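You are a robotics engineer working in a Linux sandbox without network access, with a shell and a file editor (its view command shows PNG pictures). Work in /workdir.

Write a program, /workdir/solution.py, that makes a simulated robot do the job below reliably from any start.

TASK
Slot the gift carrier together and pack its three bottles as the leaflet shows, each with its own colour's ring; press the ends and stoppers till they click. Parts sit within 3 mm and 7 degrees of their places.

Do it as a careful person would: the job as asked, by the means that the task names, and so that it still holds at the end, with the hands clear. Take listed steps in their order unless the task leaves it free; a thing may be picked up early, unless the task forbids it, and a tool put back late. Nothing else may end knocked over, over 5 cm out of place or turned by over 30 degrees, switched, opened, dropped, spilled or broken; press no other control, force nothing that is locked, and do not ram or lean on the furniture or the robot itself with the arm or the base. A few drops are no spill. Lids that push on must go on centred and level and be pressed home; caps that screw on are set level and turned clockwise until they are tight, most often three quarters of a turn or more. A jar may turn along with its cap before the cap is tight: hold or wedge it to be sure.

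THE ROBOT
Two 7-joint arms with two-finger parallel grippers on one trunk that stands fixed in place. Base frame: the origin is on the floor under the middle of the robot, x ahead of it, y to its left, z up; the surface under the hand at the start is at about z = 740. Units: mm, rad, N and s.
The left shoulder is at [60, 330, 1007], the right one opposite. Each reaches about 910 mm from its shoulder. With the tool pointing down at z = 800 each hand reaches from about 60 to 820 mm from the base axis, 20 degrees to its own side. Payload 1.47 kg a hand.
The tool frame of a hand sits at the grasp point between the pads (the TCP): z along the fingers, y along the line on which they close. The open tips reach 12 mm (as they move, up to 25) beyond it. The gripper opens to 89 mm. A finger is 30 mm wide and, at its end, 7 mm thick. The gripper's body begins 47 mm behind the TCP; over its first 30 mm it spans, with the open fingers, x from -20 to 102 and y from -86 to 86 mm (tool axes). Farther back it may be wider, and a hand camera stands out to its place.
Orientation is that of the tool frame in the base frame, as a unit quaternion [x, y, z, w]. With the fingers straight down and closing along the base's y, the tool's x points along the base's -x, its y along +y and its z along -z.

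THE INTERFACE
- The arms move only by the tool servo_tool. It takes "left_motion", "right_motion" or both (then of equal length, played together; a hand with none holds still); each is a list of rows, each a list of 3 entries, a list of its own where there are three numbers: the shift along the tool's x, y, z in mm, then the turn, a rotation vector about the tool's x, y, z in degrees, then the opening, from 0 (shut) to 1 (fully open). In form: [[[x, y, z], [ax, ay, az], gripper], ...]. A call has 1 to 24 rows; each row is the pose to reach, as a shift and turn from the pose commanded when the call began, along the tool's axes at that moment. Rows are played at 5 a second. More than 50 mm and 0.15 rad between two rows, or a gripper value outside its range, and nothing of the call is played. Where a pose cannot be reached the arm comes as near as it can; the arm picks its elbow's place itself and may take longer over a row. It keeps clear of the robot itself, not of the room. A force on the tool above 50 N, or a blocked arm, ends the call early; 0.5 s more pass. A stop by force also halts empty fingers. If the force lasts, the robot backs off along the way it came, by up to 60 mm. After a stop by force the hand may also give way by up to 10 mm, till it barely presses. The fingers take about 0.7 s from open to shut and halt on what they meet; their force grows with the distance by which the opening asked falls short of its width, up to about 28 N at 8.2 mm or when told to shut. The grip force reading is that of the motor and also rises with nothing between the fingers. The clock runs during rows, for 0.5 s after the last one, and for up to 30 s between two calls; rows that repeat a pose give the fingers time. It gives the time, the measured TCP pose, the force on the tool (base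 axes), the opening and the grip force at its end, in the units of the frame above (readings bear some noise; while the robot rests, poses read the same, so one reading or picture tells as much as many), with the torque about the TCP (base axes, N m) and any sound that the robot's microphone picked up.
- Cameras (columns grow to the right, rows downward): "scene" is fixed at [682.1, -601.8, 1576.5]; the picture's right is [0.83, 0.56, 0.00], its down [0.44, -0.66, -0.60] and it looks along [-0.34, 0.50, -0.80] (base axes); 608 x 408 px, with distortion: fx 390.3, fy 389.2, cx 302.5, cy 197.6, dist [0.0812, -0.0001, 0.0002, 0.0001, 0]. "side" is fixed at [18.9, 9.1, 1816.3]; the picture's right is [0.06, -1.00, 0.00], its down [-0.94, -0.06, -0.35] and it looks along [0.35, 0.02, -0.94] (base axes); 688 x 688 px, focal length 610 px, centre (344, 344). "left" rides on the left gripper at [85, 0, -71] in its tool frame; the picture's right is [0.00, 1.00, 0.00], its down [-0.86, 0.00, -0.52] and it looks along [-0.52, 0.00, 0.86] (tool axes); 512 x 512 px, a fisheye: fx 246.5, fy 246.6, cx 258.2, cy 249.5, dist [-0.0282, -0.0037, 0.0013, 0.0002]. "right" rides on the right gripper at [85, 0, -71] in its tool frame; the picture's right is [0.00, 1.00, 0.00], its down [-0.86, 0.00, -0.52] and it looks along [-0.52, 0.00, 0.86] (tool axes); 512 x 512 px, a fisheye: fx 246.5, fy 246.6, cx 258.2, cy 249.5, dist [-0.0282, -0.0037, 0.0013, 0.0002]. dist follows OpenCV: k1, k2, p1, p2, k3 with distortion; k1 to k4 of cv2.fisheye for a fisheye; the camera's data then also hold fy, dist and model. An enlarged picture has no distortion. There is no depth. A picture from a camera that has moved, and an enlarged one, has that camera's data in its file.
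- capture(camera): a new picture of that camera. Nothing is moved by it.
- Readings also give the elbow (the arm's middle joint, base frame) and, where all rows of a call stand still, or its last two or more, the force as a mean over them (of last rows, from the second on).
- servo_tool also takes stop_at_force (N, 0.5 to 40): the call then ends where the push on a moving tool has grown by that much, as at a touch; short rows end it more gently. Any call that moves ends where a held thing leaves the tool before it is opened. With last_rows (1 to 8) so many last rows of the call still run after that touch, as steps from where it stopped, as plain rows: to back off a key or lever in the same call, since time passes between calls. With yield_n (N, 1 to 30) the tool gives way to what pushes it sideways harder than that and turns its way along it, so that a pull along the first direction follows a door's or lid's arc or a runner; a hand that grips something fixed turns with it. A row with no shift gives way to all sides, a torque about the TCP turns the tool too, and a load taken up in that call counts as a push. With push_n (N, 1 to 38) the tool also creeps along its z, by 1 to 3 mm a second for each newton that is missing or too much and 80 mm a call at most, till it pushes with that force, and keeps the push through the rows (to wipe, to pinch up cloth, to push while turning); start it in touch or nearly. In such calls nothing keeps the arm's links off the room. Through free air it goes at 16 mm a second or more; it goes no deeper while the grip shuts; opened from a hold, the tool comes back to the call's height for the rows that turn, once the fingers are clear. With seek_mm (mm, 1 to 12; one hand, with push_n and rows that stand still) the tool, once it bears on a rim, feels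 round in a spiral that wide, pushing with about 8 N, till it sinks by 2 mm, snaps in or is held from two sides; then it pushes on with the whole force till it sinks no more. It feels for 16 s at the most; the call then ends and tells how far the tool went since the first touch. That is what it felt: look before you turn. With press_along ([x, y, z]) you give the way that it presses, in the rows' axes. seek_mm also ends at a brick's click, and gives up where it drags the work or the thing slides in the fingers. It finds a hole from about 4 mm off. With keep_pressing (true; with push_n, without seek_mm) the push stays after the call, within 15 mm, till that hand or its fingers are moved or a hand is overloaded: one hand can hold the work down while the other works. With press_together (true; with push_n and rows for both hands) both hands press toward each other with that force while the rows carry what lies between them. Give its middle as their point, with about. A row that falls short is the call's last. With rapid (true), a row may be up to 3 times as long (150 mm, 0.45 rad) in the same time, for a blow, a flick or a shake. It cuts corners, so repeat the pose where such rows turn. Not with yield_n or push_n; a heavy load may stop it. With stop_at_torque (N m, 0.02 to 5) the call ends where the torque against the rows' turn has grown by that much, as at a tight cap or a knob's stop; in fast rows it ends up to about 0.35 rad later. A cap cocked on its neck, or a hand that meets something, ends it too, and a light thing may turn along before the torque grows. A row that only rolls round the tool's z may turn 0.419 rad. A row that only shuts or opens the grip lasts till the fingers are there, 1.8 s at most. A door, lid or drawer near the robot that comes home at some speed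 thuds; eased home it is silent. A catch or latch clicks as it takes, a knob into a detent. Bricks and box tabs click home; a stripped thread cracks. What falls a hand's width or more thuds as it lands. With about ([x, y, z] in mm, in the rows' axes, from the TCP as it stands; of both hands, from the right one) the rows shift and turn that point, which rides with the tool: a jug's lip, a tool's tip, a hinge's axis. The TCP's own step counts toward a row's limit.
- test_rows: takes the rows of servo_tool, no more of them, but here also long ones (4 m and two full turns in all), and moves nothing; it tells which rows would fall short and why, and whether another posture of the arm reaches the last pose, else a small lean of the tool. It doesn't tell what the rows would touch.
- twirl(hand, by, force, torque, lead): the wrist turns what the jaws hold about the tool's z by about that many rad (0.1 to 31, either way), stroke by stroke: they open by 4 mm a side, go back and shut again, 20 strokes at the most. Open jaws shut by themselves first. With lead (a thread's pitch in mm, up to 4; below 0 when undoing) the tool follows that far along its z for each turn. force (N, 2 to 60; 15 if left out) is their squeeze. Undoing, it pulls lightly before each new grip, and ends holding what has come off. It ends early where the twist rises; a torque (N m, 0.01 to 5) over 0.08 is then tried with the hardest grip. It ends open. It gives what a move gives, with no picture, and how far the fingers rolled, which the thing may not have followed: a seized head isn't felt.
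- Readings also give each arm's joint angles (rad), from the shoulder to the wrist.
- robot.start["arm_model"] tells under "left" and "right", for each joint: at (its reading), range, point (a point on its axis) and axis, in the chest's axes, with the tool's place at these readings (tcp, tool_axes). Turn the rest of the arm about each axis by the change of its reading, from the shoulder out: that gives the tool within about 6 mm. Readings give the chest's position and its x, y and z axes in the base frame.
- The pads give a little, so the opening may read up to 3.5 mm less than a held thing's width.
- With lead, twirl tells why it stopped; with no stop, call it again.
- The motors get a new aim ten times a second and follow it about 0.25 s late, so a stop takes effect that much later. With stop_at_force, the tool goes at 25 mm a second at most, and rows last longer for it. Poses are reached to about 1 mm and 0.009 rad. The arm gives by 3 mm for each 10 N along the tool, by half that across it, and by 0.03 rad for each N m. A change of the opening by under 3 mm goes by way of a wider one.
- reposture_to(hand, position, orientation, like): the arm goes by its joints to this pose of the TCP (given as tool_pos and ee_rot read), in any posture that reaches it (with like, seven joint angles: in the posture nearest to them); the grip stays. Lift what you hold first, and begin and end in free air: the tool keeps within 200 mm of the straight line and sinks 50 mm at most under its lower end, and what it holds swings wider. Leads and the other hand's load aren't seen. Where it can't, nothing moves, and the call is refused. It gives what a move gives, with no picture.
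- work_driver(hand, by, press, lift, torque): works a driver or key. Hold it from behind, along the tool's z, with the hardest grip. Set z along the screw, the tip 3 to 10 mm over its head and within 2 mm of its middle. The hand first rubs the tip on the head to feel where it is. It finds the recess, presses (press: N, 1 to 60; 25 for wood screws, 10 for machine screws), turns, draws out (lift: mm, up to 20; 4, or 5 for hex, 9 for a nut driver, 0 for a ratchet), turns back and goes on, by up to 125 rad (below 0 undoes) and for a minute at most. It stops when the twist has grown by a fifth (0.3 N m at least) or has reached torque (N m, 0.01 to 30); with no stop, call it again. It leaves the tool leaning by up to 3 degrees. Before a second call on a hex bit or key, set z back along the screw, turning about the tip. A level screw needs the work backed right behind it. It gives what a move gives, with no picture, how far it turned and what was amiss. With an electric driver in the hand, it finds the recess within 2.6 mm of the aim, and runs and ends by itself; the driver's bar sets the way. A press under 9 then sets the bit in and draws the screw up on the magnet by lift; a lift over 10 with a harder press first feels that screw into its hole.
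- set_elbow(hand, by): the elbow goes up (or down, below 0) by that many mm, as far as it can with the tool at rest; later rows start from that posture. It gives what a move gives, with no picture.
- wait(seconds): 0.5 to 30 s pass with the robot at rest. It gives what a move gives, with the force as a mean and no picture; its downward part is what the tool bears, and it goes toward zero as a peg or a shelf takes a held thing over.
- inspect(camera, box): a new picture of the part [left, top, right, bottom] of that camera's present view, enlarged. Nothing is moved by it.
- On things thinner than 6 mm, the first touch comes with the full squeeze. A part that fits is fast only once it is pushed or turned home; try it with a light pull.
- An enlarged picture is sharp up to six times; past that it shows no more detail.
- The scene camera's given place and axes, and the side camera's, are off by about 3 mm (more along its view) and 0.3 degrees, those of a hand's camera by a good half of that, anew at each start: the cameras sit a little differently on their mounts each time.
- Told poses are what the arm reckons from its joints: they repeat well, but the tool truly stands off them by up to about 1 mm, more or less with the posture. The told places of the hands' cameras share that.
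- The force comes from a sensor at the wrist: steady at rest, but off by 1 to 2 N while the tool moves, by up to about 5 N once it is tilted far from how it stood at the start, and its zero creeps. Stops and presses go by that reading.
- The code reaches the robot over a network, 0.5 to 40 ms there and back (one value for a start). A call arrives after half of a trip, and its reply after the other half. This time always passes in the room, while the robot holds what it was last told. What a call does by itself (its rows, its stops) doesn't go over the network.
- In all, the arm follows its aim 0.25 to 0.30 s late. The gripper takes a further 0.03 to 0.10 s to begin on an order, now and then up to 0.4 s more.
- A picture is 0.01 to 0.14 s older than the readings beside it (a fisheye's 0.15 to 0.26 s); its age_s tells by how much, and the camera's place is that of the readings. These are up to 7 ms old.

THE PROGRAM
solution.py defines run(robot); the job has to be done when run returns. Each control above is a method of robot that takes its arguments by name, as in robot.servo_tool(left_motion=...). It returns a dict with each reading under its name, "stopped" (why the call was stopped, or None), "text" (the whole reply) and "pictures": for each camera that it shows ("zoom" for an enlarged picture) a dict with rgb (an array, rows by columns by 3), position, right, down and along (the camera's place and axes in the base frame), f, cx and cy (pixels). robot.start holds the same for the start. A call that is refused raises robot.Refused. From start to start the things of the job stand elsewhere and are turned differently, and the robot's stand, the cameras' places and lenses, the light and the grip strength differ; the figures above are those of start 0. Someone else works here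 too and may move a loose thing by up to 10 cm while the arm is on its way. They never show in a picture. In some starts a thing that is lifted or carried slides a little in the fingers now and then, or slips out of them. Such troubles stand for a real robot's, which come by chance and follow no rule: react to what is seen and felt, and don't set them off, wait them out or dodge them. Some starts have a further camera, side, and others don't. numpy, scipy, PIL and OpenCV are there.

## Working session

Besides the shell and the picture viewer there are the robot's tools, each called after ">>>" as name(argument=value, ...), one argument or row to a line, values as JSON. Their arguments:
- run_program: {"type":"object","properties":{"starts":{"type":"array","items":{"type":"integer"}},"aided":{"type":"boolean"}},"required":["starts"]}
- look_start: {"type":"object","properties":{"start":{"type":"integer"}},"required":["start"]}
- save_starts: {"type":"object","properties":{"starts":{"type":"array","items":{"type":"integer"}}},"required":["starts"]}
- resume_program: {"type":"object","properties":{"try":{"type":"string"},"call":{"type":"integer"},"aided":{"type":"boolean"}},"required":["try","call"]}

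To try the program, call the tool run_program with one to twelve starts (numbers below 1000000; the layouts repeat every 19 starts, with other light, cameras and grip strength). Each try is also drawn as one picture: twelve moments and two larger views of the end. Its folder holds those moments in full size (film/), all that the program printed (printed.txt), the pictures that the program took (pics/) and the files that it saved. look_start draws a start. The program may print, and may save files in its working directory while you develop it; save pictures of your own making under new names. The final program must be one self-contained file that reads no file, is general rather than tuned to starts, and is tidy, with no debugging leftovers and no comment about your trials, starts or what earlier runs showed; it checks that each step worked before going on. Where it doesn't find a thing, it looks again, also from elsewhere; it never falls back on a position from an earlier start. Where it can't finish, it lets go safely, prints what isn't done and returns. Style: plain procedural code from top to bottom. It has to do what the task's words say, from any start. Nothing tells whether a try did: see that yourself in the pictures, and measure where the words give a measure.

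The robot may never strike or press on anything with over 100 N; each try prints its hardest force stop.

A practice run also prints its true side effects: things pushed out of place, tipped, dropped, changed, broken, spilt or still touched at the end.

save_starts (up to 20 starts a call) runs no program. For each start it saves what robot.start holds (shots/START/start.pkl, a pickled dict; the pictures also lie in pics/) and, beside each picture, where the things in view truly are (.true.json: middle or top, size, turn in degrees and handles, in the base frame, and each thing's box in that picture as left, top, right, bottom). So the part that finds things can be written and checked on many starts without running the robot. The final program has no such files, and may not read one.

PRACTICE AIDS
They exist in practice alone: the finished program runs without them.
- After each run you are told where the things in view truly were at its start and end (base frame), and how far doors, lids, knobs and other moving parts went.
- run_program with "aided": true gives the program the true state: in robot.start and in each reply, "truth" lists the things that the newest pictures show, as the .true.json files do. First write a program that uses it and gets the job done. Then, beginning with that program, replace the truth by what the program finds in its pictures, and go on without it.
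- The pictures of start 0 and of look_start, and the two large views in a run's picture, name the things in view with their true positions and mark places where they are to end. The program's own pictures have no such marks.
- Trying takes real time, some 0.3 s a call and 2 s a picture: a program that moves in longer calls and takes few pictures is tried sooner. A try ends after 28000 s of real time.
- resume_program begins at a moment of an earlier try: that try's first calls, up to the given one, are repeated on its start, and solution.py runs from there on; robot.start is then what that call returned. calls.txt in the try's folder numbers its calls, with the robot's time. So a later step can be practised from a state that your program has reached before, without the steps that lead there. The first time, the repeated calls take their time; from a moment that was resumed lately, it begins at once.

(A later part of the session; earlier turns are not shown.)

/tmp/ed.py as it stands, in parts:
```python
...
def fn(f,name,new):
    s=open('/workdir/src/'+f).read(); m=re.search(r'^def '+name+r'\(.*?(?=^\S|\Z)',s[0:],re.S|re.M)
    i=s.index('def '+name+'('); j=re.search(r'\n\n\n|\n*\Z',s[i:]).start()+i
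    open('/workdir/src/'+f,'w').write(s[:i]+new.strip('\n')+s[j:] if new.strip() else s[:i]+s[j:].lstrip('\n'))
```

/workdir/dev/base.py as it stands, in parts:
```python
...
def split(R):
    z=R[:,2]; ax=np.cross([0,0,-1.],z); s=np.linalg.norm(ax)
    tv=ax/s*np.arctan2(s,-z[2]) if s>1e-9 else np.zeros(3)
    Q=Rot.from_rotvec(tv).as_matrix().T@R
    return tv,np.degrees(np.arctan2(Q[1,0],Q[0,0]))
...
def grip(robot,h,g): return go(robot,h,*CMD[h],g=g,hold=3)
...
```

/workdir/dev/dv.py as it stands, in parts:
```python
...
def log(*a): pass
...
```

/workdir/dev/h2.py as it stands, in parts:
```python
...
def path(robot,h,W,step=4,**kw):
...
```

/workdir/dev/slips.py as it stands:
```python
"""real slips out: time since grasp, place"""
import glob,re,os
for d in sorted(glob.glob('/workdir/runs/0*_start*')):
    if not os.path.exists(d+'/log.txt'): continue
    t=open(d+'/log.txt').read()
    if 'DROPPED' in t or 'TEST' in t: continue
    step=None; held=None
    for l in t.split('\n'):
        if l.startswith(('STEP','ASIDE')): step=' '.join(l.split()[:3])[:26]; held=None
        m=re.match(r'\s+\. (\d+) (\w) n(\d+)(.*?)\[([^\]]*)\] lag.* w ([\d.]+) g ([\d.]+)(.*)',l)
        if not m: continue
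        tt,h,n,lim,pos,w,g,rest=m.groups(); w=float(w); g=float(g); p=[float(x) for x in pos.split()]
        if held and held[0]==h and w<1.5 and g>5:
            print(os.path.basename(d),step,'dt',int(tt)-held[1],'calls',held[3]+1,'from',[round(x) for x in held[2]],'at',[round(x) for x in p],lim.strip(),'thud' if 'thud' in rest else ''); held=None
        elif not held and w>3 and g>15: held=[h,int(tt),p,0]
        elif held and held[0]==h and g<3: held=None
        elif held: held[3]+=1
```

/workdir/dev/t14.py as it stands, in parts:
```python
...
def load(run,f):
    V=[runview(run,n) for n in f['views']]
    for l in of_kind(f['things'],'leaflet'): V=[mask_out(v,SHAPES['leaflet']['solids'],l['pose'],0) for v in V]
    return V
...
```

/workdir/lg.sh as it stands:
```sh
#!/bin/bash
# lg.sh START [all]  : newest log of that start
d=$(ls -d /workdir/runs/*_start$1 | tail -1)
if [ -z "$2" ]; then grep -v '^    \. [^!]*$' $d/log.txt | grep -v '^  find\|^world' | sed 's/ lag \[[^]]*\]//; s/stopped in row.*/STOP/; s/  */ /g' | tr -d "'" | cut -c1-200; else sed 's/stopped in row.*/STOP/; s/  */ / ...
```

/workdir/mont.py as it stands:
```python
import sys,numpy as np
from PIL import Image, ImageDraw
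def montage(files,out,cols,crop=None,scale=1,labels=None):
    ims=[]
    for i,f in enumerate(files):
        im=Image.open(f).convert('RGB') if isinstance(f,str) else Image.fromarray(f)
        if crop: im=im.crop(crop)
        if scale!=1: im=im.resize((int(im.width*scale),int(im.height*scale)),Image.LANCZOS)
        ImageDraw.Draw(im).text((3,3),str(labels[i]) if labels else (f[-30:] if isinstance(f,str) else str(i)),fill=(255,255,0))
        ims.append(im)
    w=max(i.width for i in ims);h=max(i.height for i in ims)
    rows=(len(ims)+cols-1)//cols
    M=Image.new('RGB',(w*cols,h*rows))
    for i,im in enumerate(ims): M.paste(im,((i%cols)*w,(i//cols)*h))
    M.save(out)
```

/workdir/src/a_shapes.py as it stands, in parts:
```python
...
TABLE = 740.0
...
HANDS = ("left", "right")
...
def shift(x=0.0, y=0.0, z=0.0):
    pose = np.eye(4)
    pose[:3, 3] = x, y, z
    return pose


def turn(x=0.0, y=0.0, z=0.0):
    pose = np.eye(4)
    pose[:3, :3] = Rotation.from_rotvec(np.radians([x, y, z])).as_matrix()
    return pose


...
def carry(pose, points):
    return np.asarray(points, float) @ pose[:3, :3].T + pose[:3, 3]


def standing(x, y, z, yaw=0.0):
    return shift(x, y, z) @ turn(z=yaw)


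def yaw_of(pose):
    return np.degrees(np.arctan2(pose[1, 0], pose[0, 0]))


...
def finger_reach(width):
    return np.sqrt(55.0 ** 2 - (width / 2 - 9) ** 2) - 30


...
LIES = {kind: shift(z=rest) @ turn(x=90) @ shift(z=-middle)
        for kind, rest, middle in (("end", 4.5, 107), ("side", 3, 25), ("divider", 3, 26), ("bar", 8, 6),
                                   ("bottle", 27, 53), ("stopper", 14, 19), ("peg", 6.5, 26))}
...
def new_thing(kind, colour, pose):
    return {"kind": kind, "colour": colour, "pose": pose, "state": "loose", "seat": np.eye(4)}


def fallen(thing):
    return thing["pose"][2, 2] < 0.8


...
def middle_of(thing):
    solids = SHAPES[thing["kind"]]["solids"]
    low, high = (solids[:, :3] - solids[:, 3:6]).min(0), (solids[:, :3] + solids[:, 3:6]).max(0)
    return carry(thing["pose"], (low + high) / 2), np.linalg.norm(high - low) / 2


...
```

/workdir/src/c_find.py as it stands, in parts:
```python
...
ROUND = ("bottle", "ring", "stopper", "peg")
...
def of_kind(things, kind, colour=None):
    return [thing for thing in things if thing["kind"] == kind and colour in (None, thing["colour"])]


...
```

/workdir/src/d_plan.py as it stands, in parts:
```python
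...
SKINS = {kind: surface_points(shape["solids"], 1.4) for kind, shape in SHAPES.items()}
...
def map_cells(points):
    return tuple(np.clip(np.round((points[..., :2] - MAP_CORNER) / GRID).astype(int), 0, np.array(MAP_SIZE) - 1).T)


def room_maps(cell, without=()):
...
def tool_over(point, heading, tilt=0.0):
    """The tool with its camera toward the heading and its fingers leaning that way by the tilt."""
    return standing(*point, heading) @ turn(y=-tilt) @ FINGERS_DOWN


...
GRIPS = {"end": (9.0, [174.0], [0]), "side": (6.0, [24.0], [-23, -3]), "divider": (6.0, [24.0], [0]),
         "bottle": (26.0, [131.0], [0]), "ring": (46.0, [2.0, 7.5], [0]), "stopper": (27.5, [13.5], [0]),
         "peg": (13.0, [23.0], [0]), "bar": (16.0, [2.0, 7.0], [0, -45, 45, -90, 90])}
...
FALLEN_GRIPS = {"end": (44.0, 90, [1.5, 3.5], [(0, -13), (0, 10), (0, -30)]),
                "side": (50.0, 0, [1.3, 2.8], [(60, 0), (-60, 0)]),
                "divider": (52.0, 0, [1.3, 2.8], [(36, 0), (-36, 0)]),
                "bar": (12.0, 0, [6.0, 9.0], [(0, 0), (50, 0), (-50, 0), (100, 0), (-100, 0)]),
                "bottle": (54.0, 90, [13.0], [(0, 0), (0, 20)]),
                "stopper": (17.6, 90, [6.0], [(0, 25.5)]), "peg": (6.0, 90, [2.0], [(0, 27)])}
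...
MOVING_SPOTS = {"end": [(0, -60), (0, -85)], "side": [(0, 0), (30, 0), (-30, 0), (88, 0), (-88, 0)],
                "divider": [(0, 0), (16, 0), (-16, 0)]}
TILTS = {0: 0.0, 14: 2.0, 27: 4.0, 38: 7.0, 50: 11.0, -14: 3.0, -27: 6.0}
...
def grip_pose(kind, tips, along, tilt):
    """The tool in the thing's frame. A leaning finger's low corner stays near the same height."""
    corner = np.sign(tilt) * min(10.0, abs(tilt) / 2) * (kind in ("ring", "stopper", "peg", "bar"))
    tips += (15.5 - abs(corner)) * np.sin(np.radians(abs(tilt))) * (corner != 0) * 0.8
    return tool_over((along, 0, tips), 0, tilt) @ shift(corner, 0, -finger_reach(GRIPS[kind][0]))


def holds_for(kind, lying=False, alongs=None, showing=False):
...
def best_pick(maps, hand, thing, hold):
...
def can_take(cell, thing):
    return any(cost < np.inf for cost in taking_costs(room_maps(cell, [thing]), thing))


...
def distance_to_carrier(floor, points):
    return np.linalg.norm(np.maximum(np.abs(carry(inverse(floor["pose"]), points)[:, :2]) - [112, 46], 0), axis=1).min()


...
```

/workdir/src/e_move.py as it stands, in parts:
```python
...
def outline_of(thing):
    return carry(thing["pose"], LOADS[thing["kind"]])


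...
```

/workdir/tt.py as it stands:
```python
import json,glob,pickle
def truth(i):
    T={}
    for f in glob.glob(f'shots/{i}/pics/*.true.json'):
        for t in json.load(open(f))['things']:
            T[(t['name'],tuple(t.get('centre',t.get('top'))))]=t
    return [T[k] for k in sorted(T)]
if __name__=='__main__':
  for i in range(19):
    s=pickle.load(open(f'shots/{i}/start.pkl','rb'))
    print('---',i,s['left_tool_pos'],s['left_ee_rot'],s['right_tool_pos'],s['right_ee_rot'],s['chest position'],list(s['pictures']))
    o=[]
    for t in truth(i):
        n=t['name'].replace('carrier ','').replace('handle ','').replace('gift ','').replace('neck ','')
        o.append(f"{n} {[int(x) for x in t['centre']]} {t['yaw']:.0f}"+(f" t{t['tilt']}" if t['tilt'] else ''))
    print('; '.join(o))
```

```bash
cd /workdir && cat src/c_find.py; sed -n '/^LIES/,/^$/p;/^def fallen/,/^$/p;/^def up_of/,/^$/p;/^def face_down/,/^$/p;/^def ground_under/,/^$/p' src/a_shapes.py src/b_vision.py
```

```text
# ---------------------------------------------------------------- finding the things

KIT = [("end", "light", 79, 100, 0), ("end", "light", 79, 52, 0), ("divider", "dark", 79, 4, 0),
       ("divider", "dark", 79, -42, 0), ("side", "light", -76, 0, 90), ("side", "light", -121, 0, 90)]
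WANTED = ([("floor", "dark", 1)] + [("bottle", colour, 1) for colour in BOTTLE_ORDER]
          + [("ring", colour, 1) for colour in BOTTLE_ORDER]
          + [("stopper", "dark", 3), ("peg", "green", 2), ("end", "light", 2), ("side", "light", 2),
             ("divider", "dark", 2), ("bar", "dark", 1)])
ROUND = ("bottle", "ring", "stopper", "peg")
ASKEW = np.array([0.6, 0.6, 1.3, 0.8, 0.8, 0.6])
LEAST_SCORE = {"floor": 2.3, "bottle": 1.85, "ring": 2.0, "stopper": 2.35, "peg": 2.0, "end": 2.1, "side": 2.3,
               "divider": 2.4, "bar": 2.3}


def of_kind(things, kind, colour=None):
    return [thing for thing in things if thing["kind"] == kind and colour in (None, thing["colour"])]


def without_trays(things):
    return [thing for thing in things if "tray" not in thing["kind"]]


def table_extent(views):
    """Near, far, right and left edge of the table top."""
    area, gap = (0, 1300, -1000, 1000), 5.0
    share = cv2.blur(plane_maps(views, area, TABLE, "table", gap)[0][0], (3, 3)) > 0.3
    _, labels, stats, _ = cv2.connectedComponentsWithStats(share.astype(np.uint8))
    share = np.isin(labels, 1 + np.flatnonzero(stats[1:, 4] > 0.15 * stats[1:, 4].max()))
    xs, ys = np.flatnonzero(share.sum(1) > 30), np.flatnonzero(share.sum(0) > 30)
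    return np.array([area[0] + gap * xs[0], area[0] + gap * xs[-1], area[2] + gap * ys[0], area[2] + gap * ys[-1]])


def ground_under(things, point):
    for tray_ in of_kind(things, "parts tray") + of_kind(things, "bottle tray"):
        if (np.abs(carry(inverse(tray_["pose"]), point)[:2]) < [146, 127]).all():
            return TRAY_FLOOR
    return TABLE


def stand_on_ground(thing, things):
    thing["pose"] = standing(*thing["pose"][:2, 3], ground_under(things, thing["pose"][:3, 3]), yaw_of(thing["pose"]))


def settle(thing, things, slack=0.0):
    """Lifts a thing out of the ground; lays a fallen one flat on it if it nearly is."""
    ground = ground_under(things, middle_of(thing)[0])
    if fallen(thing):
        frame = thing["pose"] @ inverse(LIES[thing["kind"]])
        flat = standing(*frame[:2, 3], ground, yaw_of(frame)) @ LIES[thing["kind"]]
        if np.abs(carry(flat - thing["pose"], SHAPES[thing["kind"]]["edges"][:, :3])[:, 2]).max() < 2.5:
            thing["pose"] = flat
    lowest = carry(thing["pose"], SHAPES[thing["kind"]]["edges"][:, :3])[:, 2].min()
    thing["pose"] = shift(z=max(0.0, ground - slack - lowest)) @ thing["pose"]


def find_leaflet(views, area):
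    for score, pose in search(views, "leaflet", "paper", area, [TABLE], np.arange(-40, 41, 2), 1):
        leaflet = new_thing("leaflet", "paper", pose @ shift(-20) @ LEAFLET_LEAN)
        if score + measure([leaflet], views, [], (6, 6, 2, 0.5, 1, 2)) > 1.1:
            return [leaflet]
    return []


def find_trays(views, area, things):
    """Both trays, and the plates that stand in the holders of one of them."""
    places = search(views, "parts tray", "grey", area, [TABLE], np.arange(-30, 31, 2), 12)
    trials = []
    for score, pose in places:
        group = [new_thing("parts tray", "grey", pose)]
        group += [new_thing(kind, colour, pose @ standing(x, y, 6, yaw)) for kind, colour, x, y, yaw in KIT]
        if score > 0.55 and all(np.abs(pose - trial[1][0]["pose"])[:2, 3].max() > 12 for trial in trials):
            trials.append((measure(group, views, things + group, (8, 8, 0.5, 0.1, 0.1, 2)), group))
    found = []
    if trials and max(trial[0] for trial in trials) > 0.3:
        group = max(trials, key=lambda trial: trial[0])[1]
        found = group[:1] + [plate_ for plate_ in group[1:]
                             if measure([plate_], views, things + group, (1, 1, 0.5, 0.2, 0.2, 0.5)) > 0.3]
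    for score, pose in places:
        if score > 0.6 and all(np.abs(pose - tray_["pose"])[:2, 3].max() > 230 for tray_ in found[:1]):
            found.append(new_thing("bottle tray", "grey", pose))
            measure(found[-1:], views, things + found, (5, 3, 0.5, 0.1, 0.1, 1))
            break
    return found


def overlaps(thing, other):
    points = carry(thing["pose"], SHAPES[thing["kind"]]["edges"][:, :3])
    points = carry(inverse(other["pose"]), points + 0.3 * (middle_of(thing)[0] - points))
    solids = SHAPES[other["kind"]]["solids"]
    offsets = np.abs(points[:, None] - solids[:, :3])
    offsets[..., 0] = np.where(solids[:, 6] > 0, np.hypot(offsets[..., 0], offsets[..., 1]), offsets[..., 0])
    return (offsets < solids[:, 3:6]).all(2).any(1).mean() > 0.25


def plainness(thing, views, things, spread, frame=None):
    return 2 * measure([thing], views, things, spread, frame) + colour_share(thing, views, things)


def standing_guesses(views, kind, colour, area, things, count):
    yaws = [0] if kind in ROUND else np.arange(0, 180, {"floor": 3, "end": 6, "divider": 5}.get(kind, 2))
    bases = {"bar": [TABLE + 2, TABLE + 14], "floor": [TABLE]}.get(kind, [TABLE + 3])
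    for score, pose in search(views, kind, colour, area, bases, yaws, count + (2 if kind in ROUND else 6)):
        thing = new_thing(kind, colour, pose)
        if kind == "bar":
            spread = (3, 3, 5, 1, 1.5, 1.5)
        else:
            stand_on_ground(thing, things)
            spread = (3, 3, 1.5, 0.1, 0.1, 0.1 if kind in ROUND else 2)
        yield score + plainness(thing, views, things, spread), thing


def fallen_guesses(views, kind, colour, area, things, count):
    yaws = np.arange(0, 180, 10 if kind in ROUND else 3)
    spread = (3, 3, 4, 4, 0.1, 8) if kind in ROUND else (3, 3, 5, 1, 1.5, 1.5)
    for score, pose in search(views, "fallen " + kind, colour, area, [TABLE + 2, TABLE + 14], yaws, count + 5):
        for frame in (pose, pose @ turn(z=180)):
            thing = new_thing(kind, colour, frame @ LIES[kind])
            yield score + plainness(thing, views, things, spread, frame) - 0.35 * (kind in ROUND), thing


def tumbled_fit(views, kind, colour, things, pose):
    """Measures such a thing from the pose; a fallen one comes back with its y axis up."""
    thing = new_thing(kind, colour, pose)
    for size in (5.0, 4.0, 2.0):
        score = plainness(thing, views, things, size * ASKEW, shift(*middle_of(thing)[0]))
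    if fallen(thing):
        spin = -np.degrees(np.arctan2(*thing["pose"][2, :2]))
        thing["pose"] = thing["pose"] @ turn(z=spin if kind in ROUND else 180 * round(spin / 180))
    return score + 0.5, thing


def tumbled_guesses(views, kind, colour, area, things):
    shape, centre, rng = SHAPES[kind], middle_of(new_thing(kind, colour, np.eye(4)))[0], np.random.default_rng(0)
    cloud = surface_points(shape["solids"] - [0, 0, 0, 2, 2, 2, 0], 8.0)
    cloud = (shape["patches"] * [0.85, 0.85, 1] if kind in ROUND else cloud) - centre
    starts = []
    for pose in search_any_way(views, cloud, colour, area, without_trays(things)):
        if len(starts) < 8 and all(np.abs((pose - other)[:3, 2:] * [40, 1]).sum() > 10 for other in starts):
            starts.append(pose)
    fits = [tumbled_fit(views, kind, colour, things, pose @ shift(*-centre)) for pose in starts]
    for hop in range(18):
        pose = max(fits, key=lambda fit: fit[0])[1]["pose"] @ shift(*centre)
        if hop % 7 == 4:
            pose = pose @ turn(x=90 if kind == "bar" else 180)
        else:
            pose = shift(z=rng.normal() * 9) @ pose @ turn(*rng.normal(size=3) * 4)
        fits.append(tumbled_fit(views, kind, colour, things, pose @ shift(*-centre)))
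    score, thing = max(fits, key=lambda fit: fit[0])
    if kind == "bar" and thing["pose"][2, 2] < -0.7:
        thing["pose"] = thing["pose"] @ shift(z=12) @ turn(x=180)
    yield score, thing


def find_kind(views, kind, colour, area, things, count, lost, leeway):
    """Up to that many things of the kind that are not yet among the things, the plainest first."""
    trials, found = list(standing_guesses(views, kind, colour, area, things, count)), []
    if kind == "bar" or lost and kind in ("stopper", "peg"):
        trials += fallen_guesses(views, kind, colour, area, things, count)
    if lost and kind in ("end", "side", "divider", "bar", "bottle"):
        trials += tumbled_guesses(views, kind, colour, area, things)
    if lost and kind == "ring":
        trials += [(score - 0.7, {**ring, "colour": colour, "face down": True})
                   for score, ring in standing_guesses(views, kind, "light", area, things, count)]
    least = LEAST_SCORE[kind] - leeway + 0.8 * (kind == "bar" and len(views) < 3)
    for score, thing in sorted(trials, key=lambda trial: -trial[0]):
        settle(thing, things)
        if score > least and not any(overlaps(thing, other) for other in without_trays(things) + found):
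            found.append(thing)
    log('  find', colour, kind, [f'{s:.2f}{"F" * int(fallen(t))}' for s, t in sorted(trials, key=lambda t: -t[0])[:count + 3]], [at(t) for t in found[:count]])  #dev
    return found[:count]


def missing_from(things):
    return [(kind, colour, count - len(of_kind(things, kind, colour))) for kind, colour, count in WANTED
            if len(of_kind(things, kind, colour)) < count]


def find_things(views, table, things, only=None, lost=False, leeway=0.0):
    """Adds to the things what they lack and the views show; lost ones may lie any way."""
    area = table + [4, -80, 10, -10]
    if not of_kind(things, "leaflet"):
        things += find_leaflet(views, area)
    for leaflet in of_kind(things, "leaflet"):
        views = [mask_out(view, SHAPES["leaflet"]["solids"], leaflet["pose"], 0) for view in views]
    if not only and not of_kind(things, "parts tray") + of_kind(things, "bottle tray"):
        things += find_trays(views, area, things)
    for kind, colour, count in missing_from(things):
        if only in (None, kind):
            things += find_kind(views, kind, colour, area, things, count, lost, leeway)
LIES = {kind: shift(z=rest) @ turn(x=90) @ shift(z=-middle)
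        for kind, rest, middle in (("end", 4.5, 107), ("side", 3, 25), ("divider", 3, 26), ("bar", 8, 6),
                                   ("bottle", 27, 53), ("stopper", 14, 19), ("peg", 6.5, 26))}

def fallen(thing):
    return thing["pose"][2, 2] < 0.8

def face_down(thing):
    return thing.get("face down", False)

def up_of(thing):
    return thing["pose"][:3, 1 if fallen(thing) else 2]

LIES_FLAT = (3.0, 3.0, 0.4, 0.08, 0.08, 2.0)
MOUNT_SPREAD = np.array([2.0, 2.0, 3.0, 0.2, 0.2, 0.2])
```

```bash
cd /workdir && ./lg.sh 23 all | sed -n '/STEP dark divider \[-31/,$p' | sed 's/ lag \[[^]]*\]//; s/truth.*//' | cut -c1-170 | head -60; echo; ./lg.sh 7 all | grep -B12 -m1 "hardest" | sed 's/ lag \[[^]]*\]//' | cut -c1-170
```

```text
STEP dark divider [-31.25 0. ] right tilt 14 at [ 0. 0. 24.] turn 0 open 22.0 drop 0.0 cost 23.8 HELPER left tilt 0 at [36. -0. 26.] turn 0 open 60.0 drop None cost 11.8 
 . 858 l n13 [549.5 147.9 942.9] F [ 0.9 -0.1 -0.1] w 60.0 g 0.1
 see v111 divider 1 met 0.97 share 0.74 (541.3,197.6,749.3,-53.3,L87.8) [ 0.7 -0.9 0.1 0. -0.3 0.8] err [ 0.6 -0. -0.7] tilt 88
 . 860 l n8 [549.4 146.8 800.7] F [1. 0.1 0.3] w 60.0 g 0.1
 see v112 divider 1 met 0.94 share 0.73 (541.2,197.4,749.6,-53.4,L87.9) [ 0.1 0.3 0.3 0.1 -0.1 -0.1] err [ 0.4 -0.3 -0.4] tilt 88
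 . 863 l n6 force=7 [544.4 151.5 766.6] F [ 0.9 0.3 -0.1] w 60.0 g 0.0
 . 864 l n4 [544.3 150.7 767.2] F [ 1.1 0. -0.1] w 52.0 g 21.7
 . 866 l n7 force=20 [547.9 148. 794.8] F [ 1.2 0.2 -0.4] w 52.0 g 21.7
 . 870 l n17 [ 469.8 250.7 1041.3] F [ 1. -0.2 -0.2] w 52.0 g 21.5
 . 874 l n15 [ 470. 0.6 1041.6] F [ 3.3 -0.6 1.3] w 52.0 g 21.6
 . 878 r n15 [ 429.2 -21.9 1145.5] F [ 0.3 -0.7 -0.8] w 21.6 g 0.1
 see v114 divider 1 met 1.01 share 0.99 (433.0,-22.2,1015.6,0.4,L0.5) [-1. -0.2 0.2 -0.3 -0.1 0.3] err [-0.1 -0.1 -0.4] tilt 1
 . 879 r n4 [ 427.3 -22.5 1108.8] F [ 0. -0.6 -1.1] w 21.6 g 0.0
 see v115 divider 1 met 1.05 share 0.99 (432.9,-22.5,1015.7,0.4,L0.7) [-0.2 -0.2 0.2 -0.3 0. 0. ] err [-0.3 0.8 -0.3] tilt 1
 . 882 r n7 force=7 [ 427.5 -22.6 1063.1] F [ 0. -0.8 -1.1] w 21.6 g 0.0
 . 884 r n4 [ 428.2 -23.8 1063.4] F [-0.1 -1.2 -1.5] w 6.0 g 20.4 ! STOP
 . 886 l n4 [ 470.7 2.6 1041.4] F [ 3.1 -0.7 1.4] w 60.8 g 0.1
 . 888 l n7 [ 470. 72.9 1042.1] F [ 3.2 -1. 1. ] w 60.8 g 0.1
 . 891 l n13 [ 470.4 251.2 1042. ] F [ 1.4 0.4 -0.1] w 60.8 g 0.0
 . 894 l n11 [ 339.7 430.4 1131.3] F [ 1.4 0. -0.3] w 60.8 g 0.0
 . 897 r n4 [ 431.2 -1. 1038.3] F [ 0.1 -0.4 -1.7] w 30.0 g 0.2
 . 898 r n4 [ 431.2 -1. 1038.3] F [ 0.2 -0.6 -1.6] w 0.0 g 17.3
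DROPPED divider 2 [ 431. -1. 1038.]
 . 901 r n6 force=10 [ 430.8 -1.4 1078.6] F [ 0.3 -0.5 -1.4] w 0.0 g 17.6
 . 904 r n16 [ 337.3 -449.6 1128.6] F [ 0. 0. -1.6] w 0.0 g 17.4
 . 908 l n14 [ 474.2 59.2 1105.5] F [1.9 0. 0.1] w 88.8 g 0.0
 . 912 l n14 [ 340.1 430.7 1130.5] F [ 1.6 -0.1 -0.5] w 88.8 g 0.1
 . 916 r n14 [ 384.1 -61.3 1104.4] F [ 0.5 -0.8 -1.5] w 88.8 g 0.1
 elbow right 19 [-31.2, -368.9, 1288.0]
 see v117 bottle 1 met 0.49 share 0.78 (323.1,80.3,741.3) [ 1.3 1.5 -0.4 0. 0. 0. ] err [0.2 0.3 1.3]
 see v117 ring 1 met 0.57 share 1.00 (303.0,-1.7,739.6) [ 0.2 0.3 -0.4 -0. -0. -0. ] err [ 0. 0.3 -0.4]
 see v117 ring 1 met 0.53 share 0.99 (581.3,-43.5,740.1) [-0.2 0.4 0.1 0. 0. 0. ] err [0.3 1.5 0.1]
 see v117 stopper 1 met 0.49 share 0.97 (447.6,-125.5,746.6) [ 0. -0.4 1. -0. 0. 0. ] 
 see v117 divider 1 met 0.07 share 0.03 (542.0,197.6,749.4,-53.5,L87.9) [ 0.4 -0.1 -0.9 0. -0. -0. ] err [ 82.3 84. -49.6]
 see v117 divider 1 met 0.21 share 0.57 (437.1,39.7,773.8,-1.2) [-0.5 3.2 -0.1 -0.1 -0. -0.1] err [ 8.1 12.7 -22.2] tilt 105
 find dark divider [2.55F, 2.14, 2.07, 2.05] [(581.0,-268.2,788.5,-166.3,L85.5)]
FOUND divider [(581.0,-268.2,788.5,-166.3,L85.5)err [ 151.1 -269.3 -31.5] tilt 105] 
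 . 925 r n14 [ 338.8 -449.5 1130. ] F [ 0.1 -0.2 -1.5] w 88.8 g 0.0
 elbow right 19 [-60.2, -341.1, 1279.1]
 . 929 l n11 [ 432.5 158. 1105. ] F [2. 0.2 0.2] w 88.8 g 0.0
 . 932 l n11 [ 339.9 430.5 1130.8] F [ 1.5 -0.1 -0.2] w 88.8 g 0.1
 . 935 r n15 [ 432.3 -21.7 1104.7] F [ 0.6 -0.4 -1. ] w 88.8 g 0.0
 CARRIER [0.74 0.74 0.48 0.4 0.37 0.34 0.28] (438.1,67.5,740.1,88.9)
SNAG divider (581.0,-268.2,788.5,-166.3,L85.5)
DRAG divider (581.0,-268.2,788.5,-166.3,L85.5) (right, array([ 580.1 , -242.33, 858.01]), array([ 0., 0., -1.]), array([-57.5 , -99.59, 0. ]))
 . 943 r n12 [ 580.1 -242.7 943.4] F [-0.2 -0.1 -1.4] w 0.0 g 17.7
 . 945 r n5 [ 579.8 -243. 892.1] F [-0.3 0.1 -1.8] w 0.0 g 18.0
 . 948 r n15 force=3 [ 579.8 -242.3 837.8] F [-0.1 -0.3 -1.1] w 0.0 g 17.4
 . 950 r n4 [ 579.9 -241.6 872.8] F [ 0. 0.1 -1.7] w 0.0 g 18.2
 . 953 r n12 [ 618.8 -182.6 1105. ] F [ 0. -0.4 -1. ] w 88.8 g 0.1
 . 955 r n7 [ 528.4 -303.4 1105.3] F [ 0.3 -0.5 -1.1] w 88.8 g 0.0
 see v121 bottle 1 met 0.58 share 0.91 (513.5,-220.3,745.2) [-0.1 1.3 -0.7 0. 0. -0. ] err [ 0.5 0.8 -0.8]
 see v121 stopper 1 met 0.54 share 0.94 (510.0,-378.4,739.8) [-0.1 -0.7 -0.2 0. 0. -0. ] 
 find dark divider [1.56, 1.55, 1.53, 1.53] []
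FOUND divider [] 
 . 960 r n10 [ 339.9 -451.5 1130.1] F [ 0. 0.1 -1.4] w 88.8 g 0.1
 . 962 l n8 [ 498.7 405.8 1105.1] F [ 1.9 -0.2 -0.3] w 88.8 g 0.0
 . 964 l n10 [ 499.1 146.4 1104.5] F [ 1.9 -0.1 -0.3] w 88.8 g 0.0
 . 968 l n12 [ 339.5 430.1 1130.9] F [ 1.8 0.2 -0.1] w 88.8 g 0.1
 . 971 r n13 [ 498.4 -111.9 1105.1] F [ 0.2 -0.8 -1.1] w 88.8 g 0.0

 . 599 l n6 [ 561.8 105. 1104.9] F [-0.1 1. 0.7] w 88.7 g 0.1
 . 602 l n13 [ 340.3 414.8 1129.6] F [ 0. -0.1 0.1] w 88.7 g 0.1
 elbow left 20 [-66.9, 355.2, 1275.0]
 . 607 r n15 [ 563.8 -75.1 1105. ] F [-0.4 0.9 -0.2] w 88.7 g 0.1
 CARRIER [0.8 0.8 0.51 0.53 0.33 0.28 0.12] (569.0,15.2,739.7,90.1)
ASIDE divider (635.4,126.8,743.7,175.5,L72.3) [556.23 307.94 749. ] left tilt 0 at [-36. -2. 26.] turn 0 open 68.0 drop 0.0 cost 9.7
 . 612 r n15 [ 340. -449.9 1130.2] F [-0.6 0.4 -0.1] w 88.7 g 0.1
 . 617 l n16 [670.8 133.8 945.5] F [-0.6 1. 0. ] w 68.0 g 0.1
 see v85 divider 1 met 0.95 share 0.86 (634.6,127.4,741.3,175.3,L73.2) [ 0.9 -2.4 -0.2 0.9 -0.4 0.5] err [-0.5 2.3 -2.1] tilt 74
 . 619 l n8 [670.9 134.4 796.6] F [-0.5 0.9 0.1] w 68.0 g 0.0
 see v86 divider 1 met 0.91 share 0.82 (635.1,126.8,743.3,175.4,L73.7) [-0.6 2.1 -0. 0.5 0.3 -0.4] err [-0. 1.7 -0.4] tilt 74
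 . 621 l n5 force=7 [672.3 142.9 772.4] F [-0.6 0.7 2.5] w 68.4 g 0.9
 . 622 l n4 [674.4 143.6 779.4] F [-0.5 0.1 0.9] w 0.0 g 19.9 ! stops so far: 1, the hardest at 50 N STOP
```

```bash
cd /workdir
cp -r src dev/keep/src_039; cat dev/dv.py | head -40; cat dev/t33.py dev/t34.py; cat dev/ed.py; sed -n '/^def hand_solids/,/^$/p;/^def finger_reach/,/^$/p;/^def tray/,/^$/p' src/a_shapes.py; grep -n "parts tray" -A8 src/a_shapes.py | head -40
```

```text
"""offline helpers"""
import sys,json,glob,re,ast,pickle,time,copy,os
os.environ['OPENBLAS_NUM_THREADS']='1'
sys.path.insert(0,'/workdir'); sys.path.insert(0,'/workdir/dev')
def log(*a): pass
def shot(*a): pass
for f in sorted(glob.glob('/workdir/src/*.py')): exec(compile(open(f).read(),f,'exec'))
np.set_printoptions(suppress=True,precision=2,linewidth=200); cv2.setNumThreads(1)
from mont import montage
from tt import truth
MOUNT0=np.eye(4); MOUNT0[:3,:3]=Rotation.from_matrix(np.array([[0,1,0],[-.8556,0,-.5176],[-.5176,0,.8556]]).T).as_matrix(); MOUNT0[:3,3]=85,0,-71.2
def loadv(f,hand=None,w=89):
    c=json.load(open(f.replace('.png','.json'))); rgb=cv2.imread(f)[:,:,::-1].astype(np.float32)
    P=np.eye(4); P[:3,:3]=Rotation.from_matrix(np.array([c['right'],c['down'],c['along']]).T).as_matrix(); P[:3,3]=c['position']
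    v=dict(rgb=rgb,pose=P,focal=np.array([c['f'],c.get('fy',c['f'])]),centre=np.array([c['cx'],c['cy']]),dist=c.get('dist',[0]*4),model=c.get('model','pinhole'),covers=[],hand=hand,file=f,clear=np.ones(rgb.shape[:2],bool))
    if hand: v['tool']=P@inverse(MOUNT0); v=mask_out(v,np.delete(hand_solids(w),[4,5],0),v['tool'],2)
    return v
HT={'floor':16,'end':214,'side':50,'divider':52,'bar':12,'bottle':150,'ring':12,'stopper':26,'peg':34}
def tthings(L):
    out=[]
    for t in L:
        n=t['name'].split(); k=n[-1]
        if k not in HT: continue
        col=n[0] if k in('bottle','ring') else {'end':'light','side':'light','peg':'green'}.get(k,'dark')
        T=standing(*t['centre'],t['yaw']+(90 if k in('end','divider') else 0))@turn(x=90 if t['tilt']==90 else 0)@shift(z=-HT[k]/2)
        out.append(new_thing(k,col,T))
    return out
def rdir(st): return glob.glob(f'/workdir/runs/00[78]_start{st}')[0]
def survey(st,zoom=True):
    d=rdir(st)+'/pics/'
    if zoom: F=sorted(glob.glob(d+'*zoom.png'))[:8]
    else: F=[f for f in sorted(glob.glob(d+'*left.png')+glob.glob(d+'*right.png')) if '000_' not in f][:8]
    V=[loadv(f,'left' if i<4 else 'right') for i,f in enumerate(F)]
    for h in (V[:4],V[4:]):
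        r=table_colour(h)
        for v in h: v['table']=r
    return V
def overlay(v,things,others=None,s=2):
    im=cv2.resize((v['rgb']*np.where(v['clear'],1,.6)[...,None]).astype(np.uint8),None,fx=s,fy=s,interpolation=cv2.INTER_CUBIC)
    for t in things:
"""worlds at the end of logged runs"""
import sys; sys.path.insert(0,'/workdir/dev')
from dv import *
def endworld(run,n=None):
    W=pickle.load(open(f'/workdir/runs/{run}/views.pkl','rb'))
    T=[w for w in W[:n] if 'things' in w][-1]['things']
    line=open(f'/workdir/runs/{run}/log.txt').read().split('table [')[1].split(']')[0]
    return dict(things=T,table=np.array([float(x) for x in line.split()]),unseen=TABLE,tried=[],steps=carrier_steps())
if __name__=='__main__':
  for run in ('038_start140','038_start153'):
    c=endworld(run); t=[t for t in of_kind(c['things'],'divider') if t['state']=='loose'][0]
    print(run,t['pose'].round(2),fallen(t))
    maps=room_maps(c,[t])
    for hand,hold in product(HANDS[:1],holds_for('divider',True)):
        tool=t['pose']@hold['grip']; P=carry(tool,hand_points(60.,52.)); r,cc=map_cells(P); bad=P[:,2]<maps[1][r,cc]
        print(hand,tool[:3,3].round(),clearance(maps,P),bad.sum(),P[bad].mean(0).round() if bad.any() else '',round(arm_joints(hand,tool)[2]),best_pick(maps,hand,t,hold)[0])
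import sys; sys.path.insert(0,'/workdir/dev')
from t33 import *
for run in ('038_start140','038_start153'):
    c=endworld(run); t=[t for t in of_kind(c['things'],'divider') if t['state']=='loose'][0]
    t0=time.time(); print(run,can_take(c,t),[(w.round(),h) for w,h in dragging_ways(c,room_maps(c,[t]),t)[:5]],time.time()-t0)
    p=plan_drag(c,t); print(p and (p[0],p[1][:3].round(2),p[2]),time.time()-t0)
import re
def sub(f,a,b,n=1):
    s=open('/workdir/src/'+f).read(); assert s.count(a)>=1,(f,a); assert n!=1 or s.count(a)==1,(f,a,s.count(a)); open('/workdir/src/'+f,'w').write(s.replace(a,b))
def fn(f,name,new):
    s=open('/workdir/src/'+f).read(); m=re.search(r'^def '+name+r'\(.*?(?=^\S|\Z)',s[0:],re.S|re.M)
    i=s.index('def '+name+'('); j=re.search(r'\n\n\n|\n*\Z',s[i:]).start()+i
    open('/workdir/src/'+f,'w').write(s[:i]+new.strip('\n')+s[j:] if new.strip() else s[:i]+s[j:].lstrip('\n'))
def tray(fittings):
    walls = [box(-148, 148, -129, 129, 0, 6), box(143, 148, -129, 129, 0, 47), box(-148, -143, -129, 129, 0, 12),
             box(-148, 148, 124, 129, 0, 12), box(-148, 148, -129, -124, 0, 12)]
    return slab([oblong(0, 0, 148, 129)], 10.0, walls + fittings, 6.0)

def finger_reach(width):
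    return np.sqrt(55.0 ** 2 - (width / 2 - 9) ** 2) - 30

def hand_solids(width):
    """The gripper and its camera as boxes in the tool frame."""
    tip, pad, knuckle = finger_reach(width), width / 2, 52.5 + 0.4 * width
    solids = [box(-23, 29, -52, 52, -47, -80), box(-29, 29, -52, 52, -80, -110), box(-35, 35, -52, 52, -110, -145),
              box(-56, -30, -17, 17, -82, -120), box(72, 105, -24, 24, -66, -110), box(30, 100, -16, 16, -105, -135)]
    for side in (1, -1):
        solids += [box(-15.5, 15.5, side * pad, side * (pad + 7), tip - 10, tip),
                   box(-15.5, 15.5, side * pad, side * (pad + 14), tip - 39, tip - 10)]
        for part in (0.2, 0.5, 0.8):
            outer = pad + 14 + (knuckle - pad - 14) * (part + 0.2)
            low = tip - 31 + (-9 - tip) * (part - 0.15) / 0.65
            solids.append(box(-18, 18, side * pad, side * outer, -70, low))
    return np.array(solids)

205:    "parts tray": tray([post(7.5, 6, 18, x, -102) for x in (55, 105)]
206-                       + [box(-36, -8, y - 5, y + 5, 6, 26) for y in (-71, 71)]
207-                       + [box(x - 8, x + 8, -60, 60, 6, 18) for x in (-76, -121)]
208-                       + [box(49, 109, y - 9, y + 9, 6, 16) for y in (100, 52, 4, -42)]),
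209-    "bottle tray": tray([post(13, 6, 16, -95, y) for y in (-80, 0, 80)]),
210-    "leaflet": slab([oblong(148.5, 0, 148.5, 210)], 2.0, [box(0, 297, -210, 210, -1, 2)], 10.0),
211-    "hand": {"solids": np.vstack([hand_solids(54.0), box(-15.5, 15.5, -27, 27, -47, 25), post(48, -330, -145)])},
212-}
213-LEAFLET_LEAN = turn(y=-59)
```

```bash
cd /workdir && cat > dev/t35.py <<'EOF'
"""library of worlds with a fallen or leaning plate -> dev/cases.pkl"""
import sys; sys.path.insert(0,'/workdir/dev')
from dv import *
cases=[]
for d in sorted(glob.glob('/workdir/runs/0[2-9]*_start*')):
    if int(os.path.basename(d)[:3])<27 or not os.path.exists(d+'/views.pkl'): continue
    try: W=pickle.load(open(d+'/views.pkl','rb'))
    except Exception: continue
    txt=open(d+'/log.txt').read()
    if 'table [' not in txt: continue
    table=np.array([float(x) for x in txt.split('table [')[1].split(']')[0].split()])
    seen=[]
    for n,w in enumerate(W):
        for t in w.get('things',[]):
            if t['kind'] in('end','side','divider') and t['state']=='loose' and t['pose'][2,2]<0.98 and outline_of(t)[:,2].min()<768:
                m=middle_of(t)[0]
                if all(k!=t['kind'] or np.linalg.norm(m-p)>15 for k,p in seen) and of_kind(w['things'],'floor'):
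                    seen.append((t['kind'],m))
                    T=[u for u in w['things'] if u['state']!='held' and u['kind']!='hand']
                    for u in T: u.setdefault('seat',np.eye(4))
                    cases.append((os.path.basename(d)+f':{n}',dict(things=T,table=table,unseen=TABLE,tried=[],steps=[]),t))
pickle.dump(cases,open('/workdir/dev/cases.pkl','wb')); print(len(cases))
EOF
python3 dev/t35.py; cat > dev/t36.py <<'EOF'
import sys; sys.path.insert(0,'/workdir/dev')
from dv import *
C=pickle.load(open('/workdir/dev/cases.pkl','rb'))
def desc(t):
    R=t['pose'][:3,:3]; return f"{t['kind']:8s}{middle_of(t)[0].round()} fromflat {np.degrees(np.arccos(min(1,abs(R[2,1])))):.0f} pitch {np.degrees(np.arcsin(R[2,0])):.0f}"
if __name__=='__main__':
  for i,(n,c,t) in enumerate(C):
    t0=time.time(); maps=room_maps(c,[t]); H=holds_for(t['kind'],fallen(t))
    k=[(best_pick(maps,h,t,hold)[0]+hold['cost']) for hold in H for h in HANDS]
    print(i,n,desc(t),'best %.1f'%min(k),'n',sum(np.isfinite(k)),'%.1fs'%(time.time()-t0),flush=True)
EOF
python3 dev/t36.py
```

```text
24
0 033_start114:44 side    [358. 340. 765.] fromflat 6 pitch 0 best 3.7 n 19 0.1s
1 038_start140:62 divider [636. 132. 762.] fromflat 51 pitch 0 best inf n 0 0.1s
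2 038_start153:56 divider [598. 249. 749.] fromflat 6 pitch 0 best inf n 0 0.1s
3 040_start1:44 side    [496. 302. 769.] fromflat 10 pitch 10 best 3.0 n 16 0.1s
4 040_start1:56 side    [477. 310. 761.] fromflat 9 pitch 4 best 4.1 n 16 0.1s
5 040_start1:60 side    [ 713. -378.  741.] fromflat 0 pitch -0 best 4.4 n 11 0.1s
6 040_start1:88 divider [614. 232. 766.] fromflat 74 pitch -2 best 6.8 n 1 0.1s
7 040_start1:104 divider [547. 268. 756.] fromflat 25 pitch -2 best inf n 0 0.1s
8 040_start1:106 divider [637. 247. 752.] fromflat 24 pitch 2 best inf n 0 0.1s
9 040_start1:111 divider [608. 246. 751.] fromflat 20 pitch 2 best inf n 0 0.1s
10 040_start11:39 side    [376. 275. 765.] fromflat 9 pitch -6 best 4.2 n 11 0.1s
11 040_start11:60 divider [516. 206. 753.] fromflat 22 pitch 0 best 8.1 n 2 0.1s
12 040_start13:39 side    [407. 268. 767.] fromflat 4 pitch -3 best 2.3 n 28 0.1s
13 040_start2:63 divider [ 681. -289.  792.] fromflat 71 pitch 64 best inf n 0 0.1s
14 040_start23:51 side    [452. 193. 755.] fromflat 9 pitch -1 best inf n 0 0.1s
15 040_start23:60 side    [ 663. -278.  742.] fromflat 1 pitch -0 best 4.3 n 22 0.1s
16 040_start23:105 divider [520. 182. 751.] fromflat 10 pitch -10 best 11.8 n 4 0.1s
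17 040_start25:39 side    [510. 196. 760.] fromflat 28 pitch -0 best inf n 0 0.1s
18 040_start3:44 side    [529.  99. 755.] fromflat 16 pitch 3 best 4.0 n 16 0.1s
19 040_start3:48 side    [ 521. -488.  742.] fromflat 0 pitch 0 best 2.1 n 14 0.1s
20 040_start3:64 side    [ 606. -492.  742.] fromflat 0 pitch 0 best 2.0 n 11 0.1s
21 040_start7:51 side    [560. 177. 761.] fromflat 5 pitch -4 best 5.2 n 8 0.1s
22 040_start7:85 divider [637. 152. 749.] fromflat 17 pitch -1 best inf n 0 0.1s
23 040_start7:93 divider [582. 303. 748.] fromflat 0 pitch 0 best 3.3 n 20 0.1s
```

```bash
cd /workdir && cat > dev/t37.py <<'EOF'
"""synthetic dropped plates in logged worlds -> dev/cases2.pkl"""
import sys; sys.path.insert(0,'/workdir/dev')
from dv import *
from scipy.optimize import minimize
rng=np.random.default_rng(1); cases=[]
for d in sorted(glob.glob('/workdir/runs/03[89]_start*')):
    W=pickle.load(open(d+'/views.pkl','rb')); txt=open(d+'/log.txt').read()
    table=np.array([float(x) for x in txt.split('table [')[1].split(']')[0].split()])
    for kind,nset in (('divider',0),('divider',1),('side',0),('side',1),('end',1)):
        for w in W:
            T=w.get('things',[]); h=[t for t in T if t['state']=='held' and t['kind']==kind]
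            if h and sum(t['kind']==kind and t['state']=='set' for t in T)==nset: break
        else: continue
        T=[dict(t) for t in T if t is not h[0]]; c=dict(things=T,table=table,unseen=TABLE,tried=[],steps=[])
        maps=room_maps(c); a=h[0]['rested']; b=of_kind(T,'floor')[0]['pose']; skin=SKINS[kind][::7]
        for rep in range(2 if kind=='divider' else 1):
          for _ in range(30):
            p=a[:2,3]+(b-a)[:2,3]*rng.uniform(0,.75)+rng.normal(size=2)*22; yaw=yaw_of(a)+rng.normal()*18+180*rng.integers(2)
            def pose(x):
                P=standing(*p,0,yaw)@turn(x[0],x[1])@LIES[kind]; q=carry(P,skin); return shift(z=(maps[0][map_cells(q)]-q[:,2]).max())@P
            r=minimize(lambda x:middle_of(dict(kind=kind,pose=pose(x)))[0][2],[0,0],method='Nelder-Mead',options=dict(initial_simplex=[[0,0],[6,1],[1,-5]],xatol=.1,fatol=.02))
            t=new_thing(kind,h[0]['colour'],pose(r.x))
            if r.fun<778 and outline_of(t)[:,2].min()<768 and fallen(t):
                cases.append((os.path.basename(d)[4:],dict(c,things=T+[t]),t)); break
pickle.dump(cases,open('/workdir/dev/cases2.pkl','wb')); print(len(cases))
EOF
time python3 dev/t37.py; cat > dev/t38.py <<'EOF'
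import sys; sys.path.insert(0,'/workdir/dev')
from dv import *
from t36 import desc
C=pickle.load(open('/workdir/dev/cases.pkl','rb'))+pickle.load(open('/workdir/dev/cases2.pkl','rb'))
if __name__=='__main__':
  ok={}
  for i,(n,c,t) in enumerate(C):
    r=can_take(c,t); ok.setdefault(t['kind'],[]).append(r)
    if not r and len(sys.argv)>1: print(i,n,desc(t),'carrier %.0f'%distance_to_carrier(of_kind(c['things'],'floor')[0],outline_of(t)))
  print({k:(sum(v),len(v)) for k,v in ok.items()})
EOF
time python3 dev/t38.py
```

```text
115
{'side': (38, 47), 'divider': (46, 75), 'end': (12, 17)}
real	0m8.940s
user	0m7.594s
sys	0m1.143s

real	0m11.449s
user	0m9.458s
sys	0m1.843s
```

```bash
cd /workdir && python3 - <<'EOF'
import sys; sys.path.insert(0,'dev')
from ed import *
fn('d_plan.py','holds_for','''
def lying_grips(kind, showing):
    """Grips across a fallen thing, with their costs. For just moving a plate, the hand may lean against it."""
    width, heading, heights, spots = FALLEN_GRIPS[kind]
    leans = [(0, 0)]
    if kind in MOVING_SPOTS and not showing:
        spots, leans = spots + MOVING_SPOTS[kind], list(product((0, 8, -8, 16, -16), (0, 16, -16)))
    for height, spot, flip, (roll, tilt) in product(heights, spots, (0, 180), leans):
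        corner = shift(-15 * np.sign(tilt), -width / 2 * np.sign(roll))
        tips = tool_over((*spot, height), heading + flip) @ corner @ turn(x=roll) @ turn(y=tilt) @ inverse(corner)
        yield (inverse(LIES[kind]) @ tips @ shift(z=-finger_reach(width)),
               2 * (height - heights[0]) + np.hypot(*spot) / 50 + abs(roll) / 8 + abs(tilt) / 3)


def holds_for(kind, lying=False, alongs=None, showing=False):
    if lying:
        width, turns, grips = FALLEN_GRIPS[kind][0], [0], sorted(lying_grips(kind, showing), key=lambda grip: grip[1])
    else:
        (width, heights, usual), turns = GRIPS[kind], range(0, 360, 15 if kind in ROUND else 180)
        grips = [(grip_pose(kind, height, along, tilt), 3 * (height - heights[0]) + TILTS[tilt] + abs(along) / 100)
                 for height, tilt, along in product(heights, TILTS, alongs or usual)]
    return [{"kind": kind, "width": width, "grip": grip, "turns": turns, "cost": cost} for grip, cost in grips]
''')
EOF
python3 - <<'EOF'
import sys; sys.path.insert(0,'/workdir/dev')
from dv import *
for g,c in list(lying_grips('divider',False))[:15]:
    T=LIES['divider']@g; P=carry(T,[(x,y,finger_reach(52)) for x in(-15,15) for y in (-26,26)]); print(P[:,2],c)
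EOF
time python3 dev/t38.py v
```

```text
[1.3 1.3 1.3 1.3] 0.72
[1.3  1.3  9.57 9.57] 6.053333333333333
[9.57 9.57 1.3  1.3 ] 6.053333333333333
[ 1.3  -5.94  1.3  -5.94] 1.72
[ 1.3  -5.94  9.49  2.25] 7.053333333333333
[ 9.49  2.25  1.3  -5.94] 7.053333333333333
[-5.94  1.3  -5.94  1.3 ] 1.72
[-5.94  1.3   2.25  9.49] 7.053333333333333
[ 2.25  9.49 -5.94  1.3 ] 7.053333333333333
[  1.3  -13.03   1.3  -13.03] 2.7199999999999998
[  1.3  -13.03   9.25  -5.08] 8.053333333333333
[  9.25  -5.08   1.3  -13.03] 8.053333333333333
[-13.03   1.3  -13.03   1.3 ] 2.7199999999999998
[-13.03   1.3   -5.08   9.25] 8.053333333333333
[ -5.08   9.25 -13.03   1.3 ] 8.053333333333333
1 038_start140:62 divider [636. 132. 762.] fromflat 51 pitch 0 carrier 0
7 040_start1:104 divider [547. 268. 756.] fromflat 25 pitch -2 carrier 23
8 040_start1:106 divider [637. 247. 752.] fromflat 24 pitch 2 carrier 8
9 040_start1:111 divider [608. 246. 751.] fromflat 20 pitch 2 carrier 1
13 040_start2:63 divider [ 681. -289.  792.] fromflat 71 pitch 64 carrier 193
17 040_start25:39 side    [510. 196. 760.] fromflat 28 pitch -0 carrier 69
22 040_start7:85 divider [637. 152. 749.] fromflat 17 pitch -1 carrier 2
29 start141 divider [539. 115. 757.] fromflat 19 pitch -19 carrier 0
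45 start146 divider [445. 173. 758.] fromflat 21 pitch -0 carrier 0
51 start147 divider [568. 131. 758.] fromflat 20 pitch 10 carrier 4
52 start147 divider [623. 204. 772.] fromflat 75 pitch 0 carrier 86
60 start150 divider [578. 189. 766.] fromflat 73 pitch 0 carrier 102
72 start152 divider [417. 199. 743.] fromflat 0 pitch 0 carrier 2
76 start152 side    [324. 293. 772.] fromflat 53 pitch -2 carrier 6
90 start154 end     [570. 201. 775.] fromflat 17 pitch -4 carrier 11
92 start155 divider [674. 301. 756.] fromflat 15 pitch 1 carrier 88
98 start114 divider [470. 335. 775.] fromflat 84 pitch -5 carrier 149
102 start114 side    [304. 241. 759.] fromflat 9 pitch 7 carrier 3
107 start121 divider [575. 202. 761.] fromflat 19 pitch -8 carrier 43
110 start121 side    [573. 176. 756.] fromflat 5 pitch -4 carrier 4
115 start140 side    [518. 141. 772.] fromflat 68 pitch -4 carrier 4
117 start140 end     [628. 172. 764.] fromflat 13 pitch -9 carrier 22
122 start145 side    [417. 190. 761.] fromflat 0 pitch -0 carrier 99
129 start153 side    [554. 235. 759.] fromflat 0 pitch 0 carrier 0
131 start153 end     [586. 293. 776.] fromflat 43 pitch 42 carrier 0
132 start155 divider [620. 245. 755.] fromflat 7 pitch 5 carrier 11
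134 start155 divider [663. 201. 776.] fromflat 52 pitch -52 carrier 0
{'side': (40, 47), 'divider': (58, 75), 'end': (14, 17)}
real	0m26.227s
user	0m24.489s
sys	0m1.720s
```

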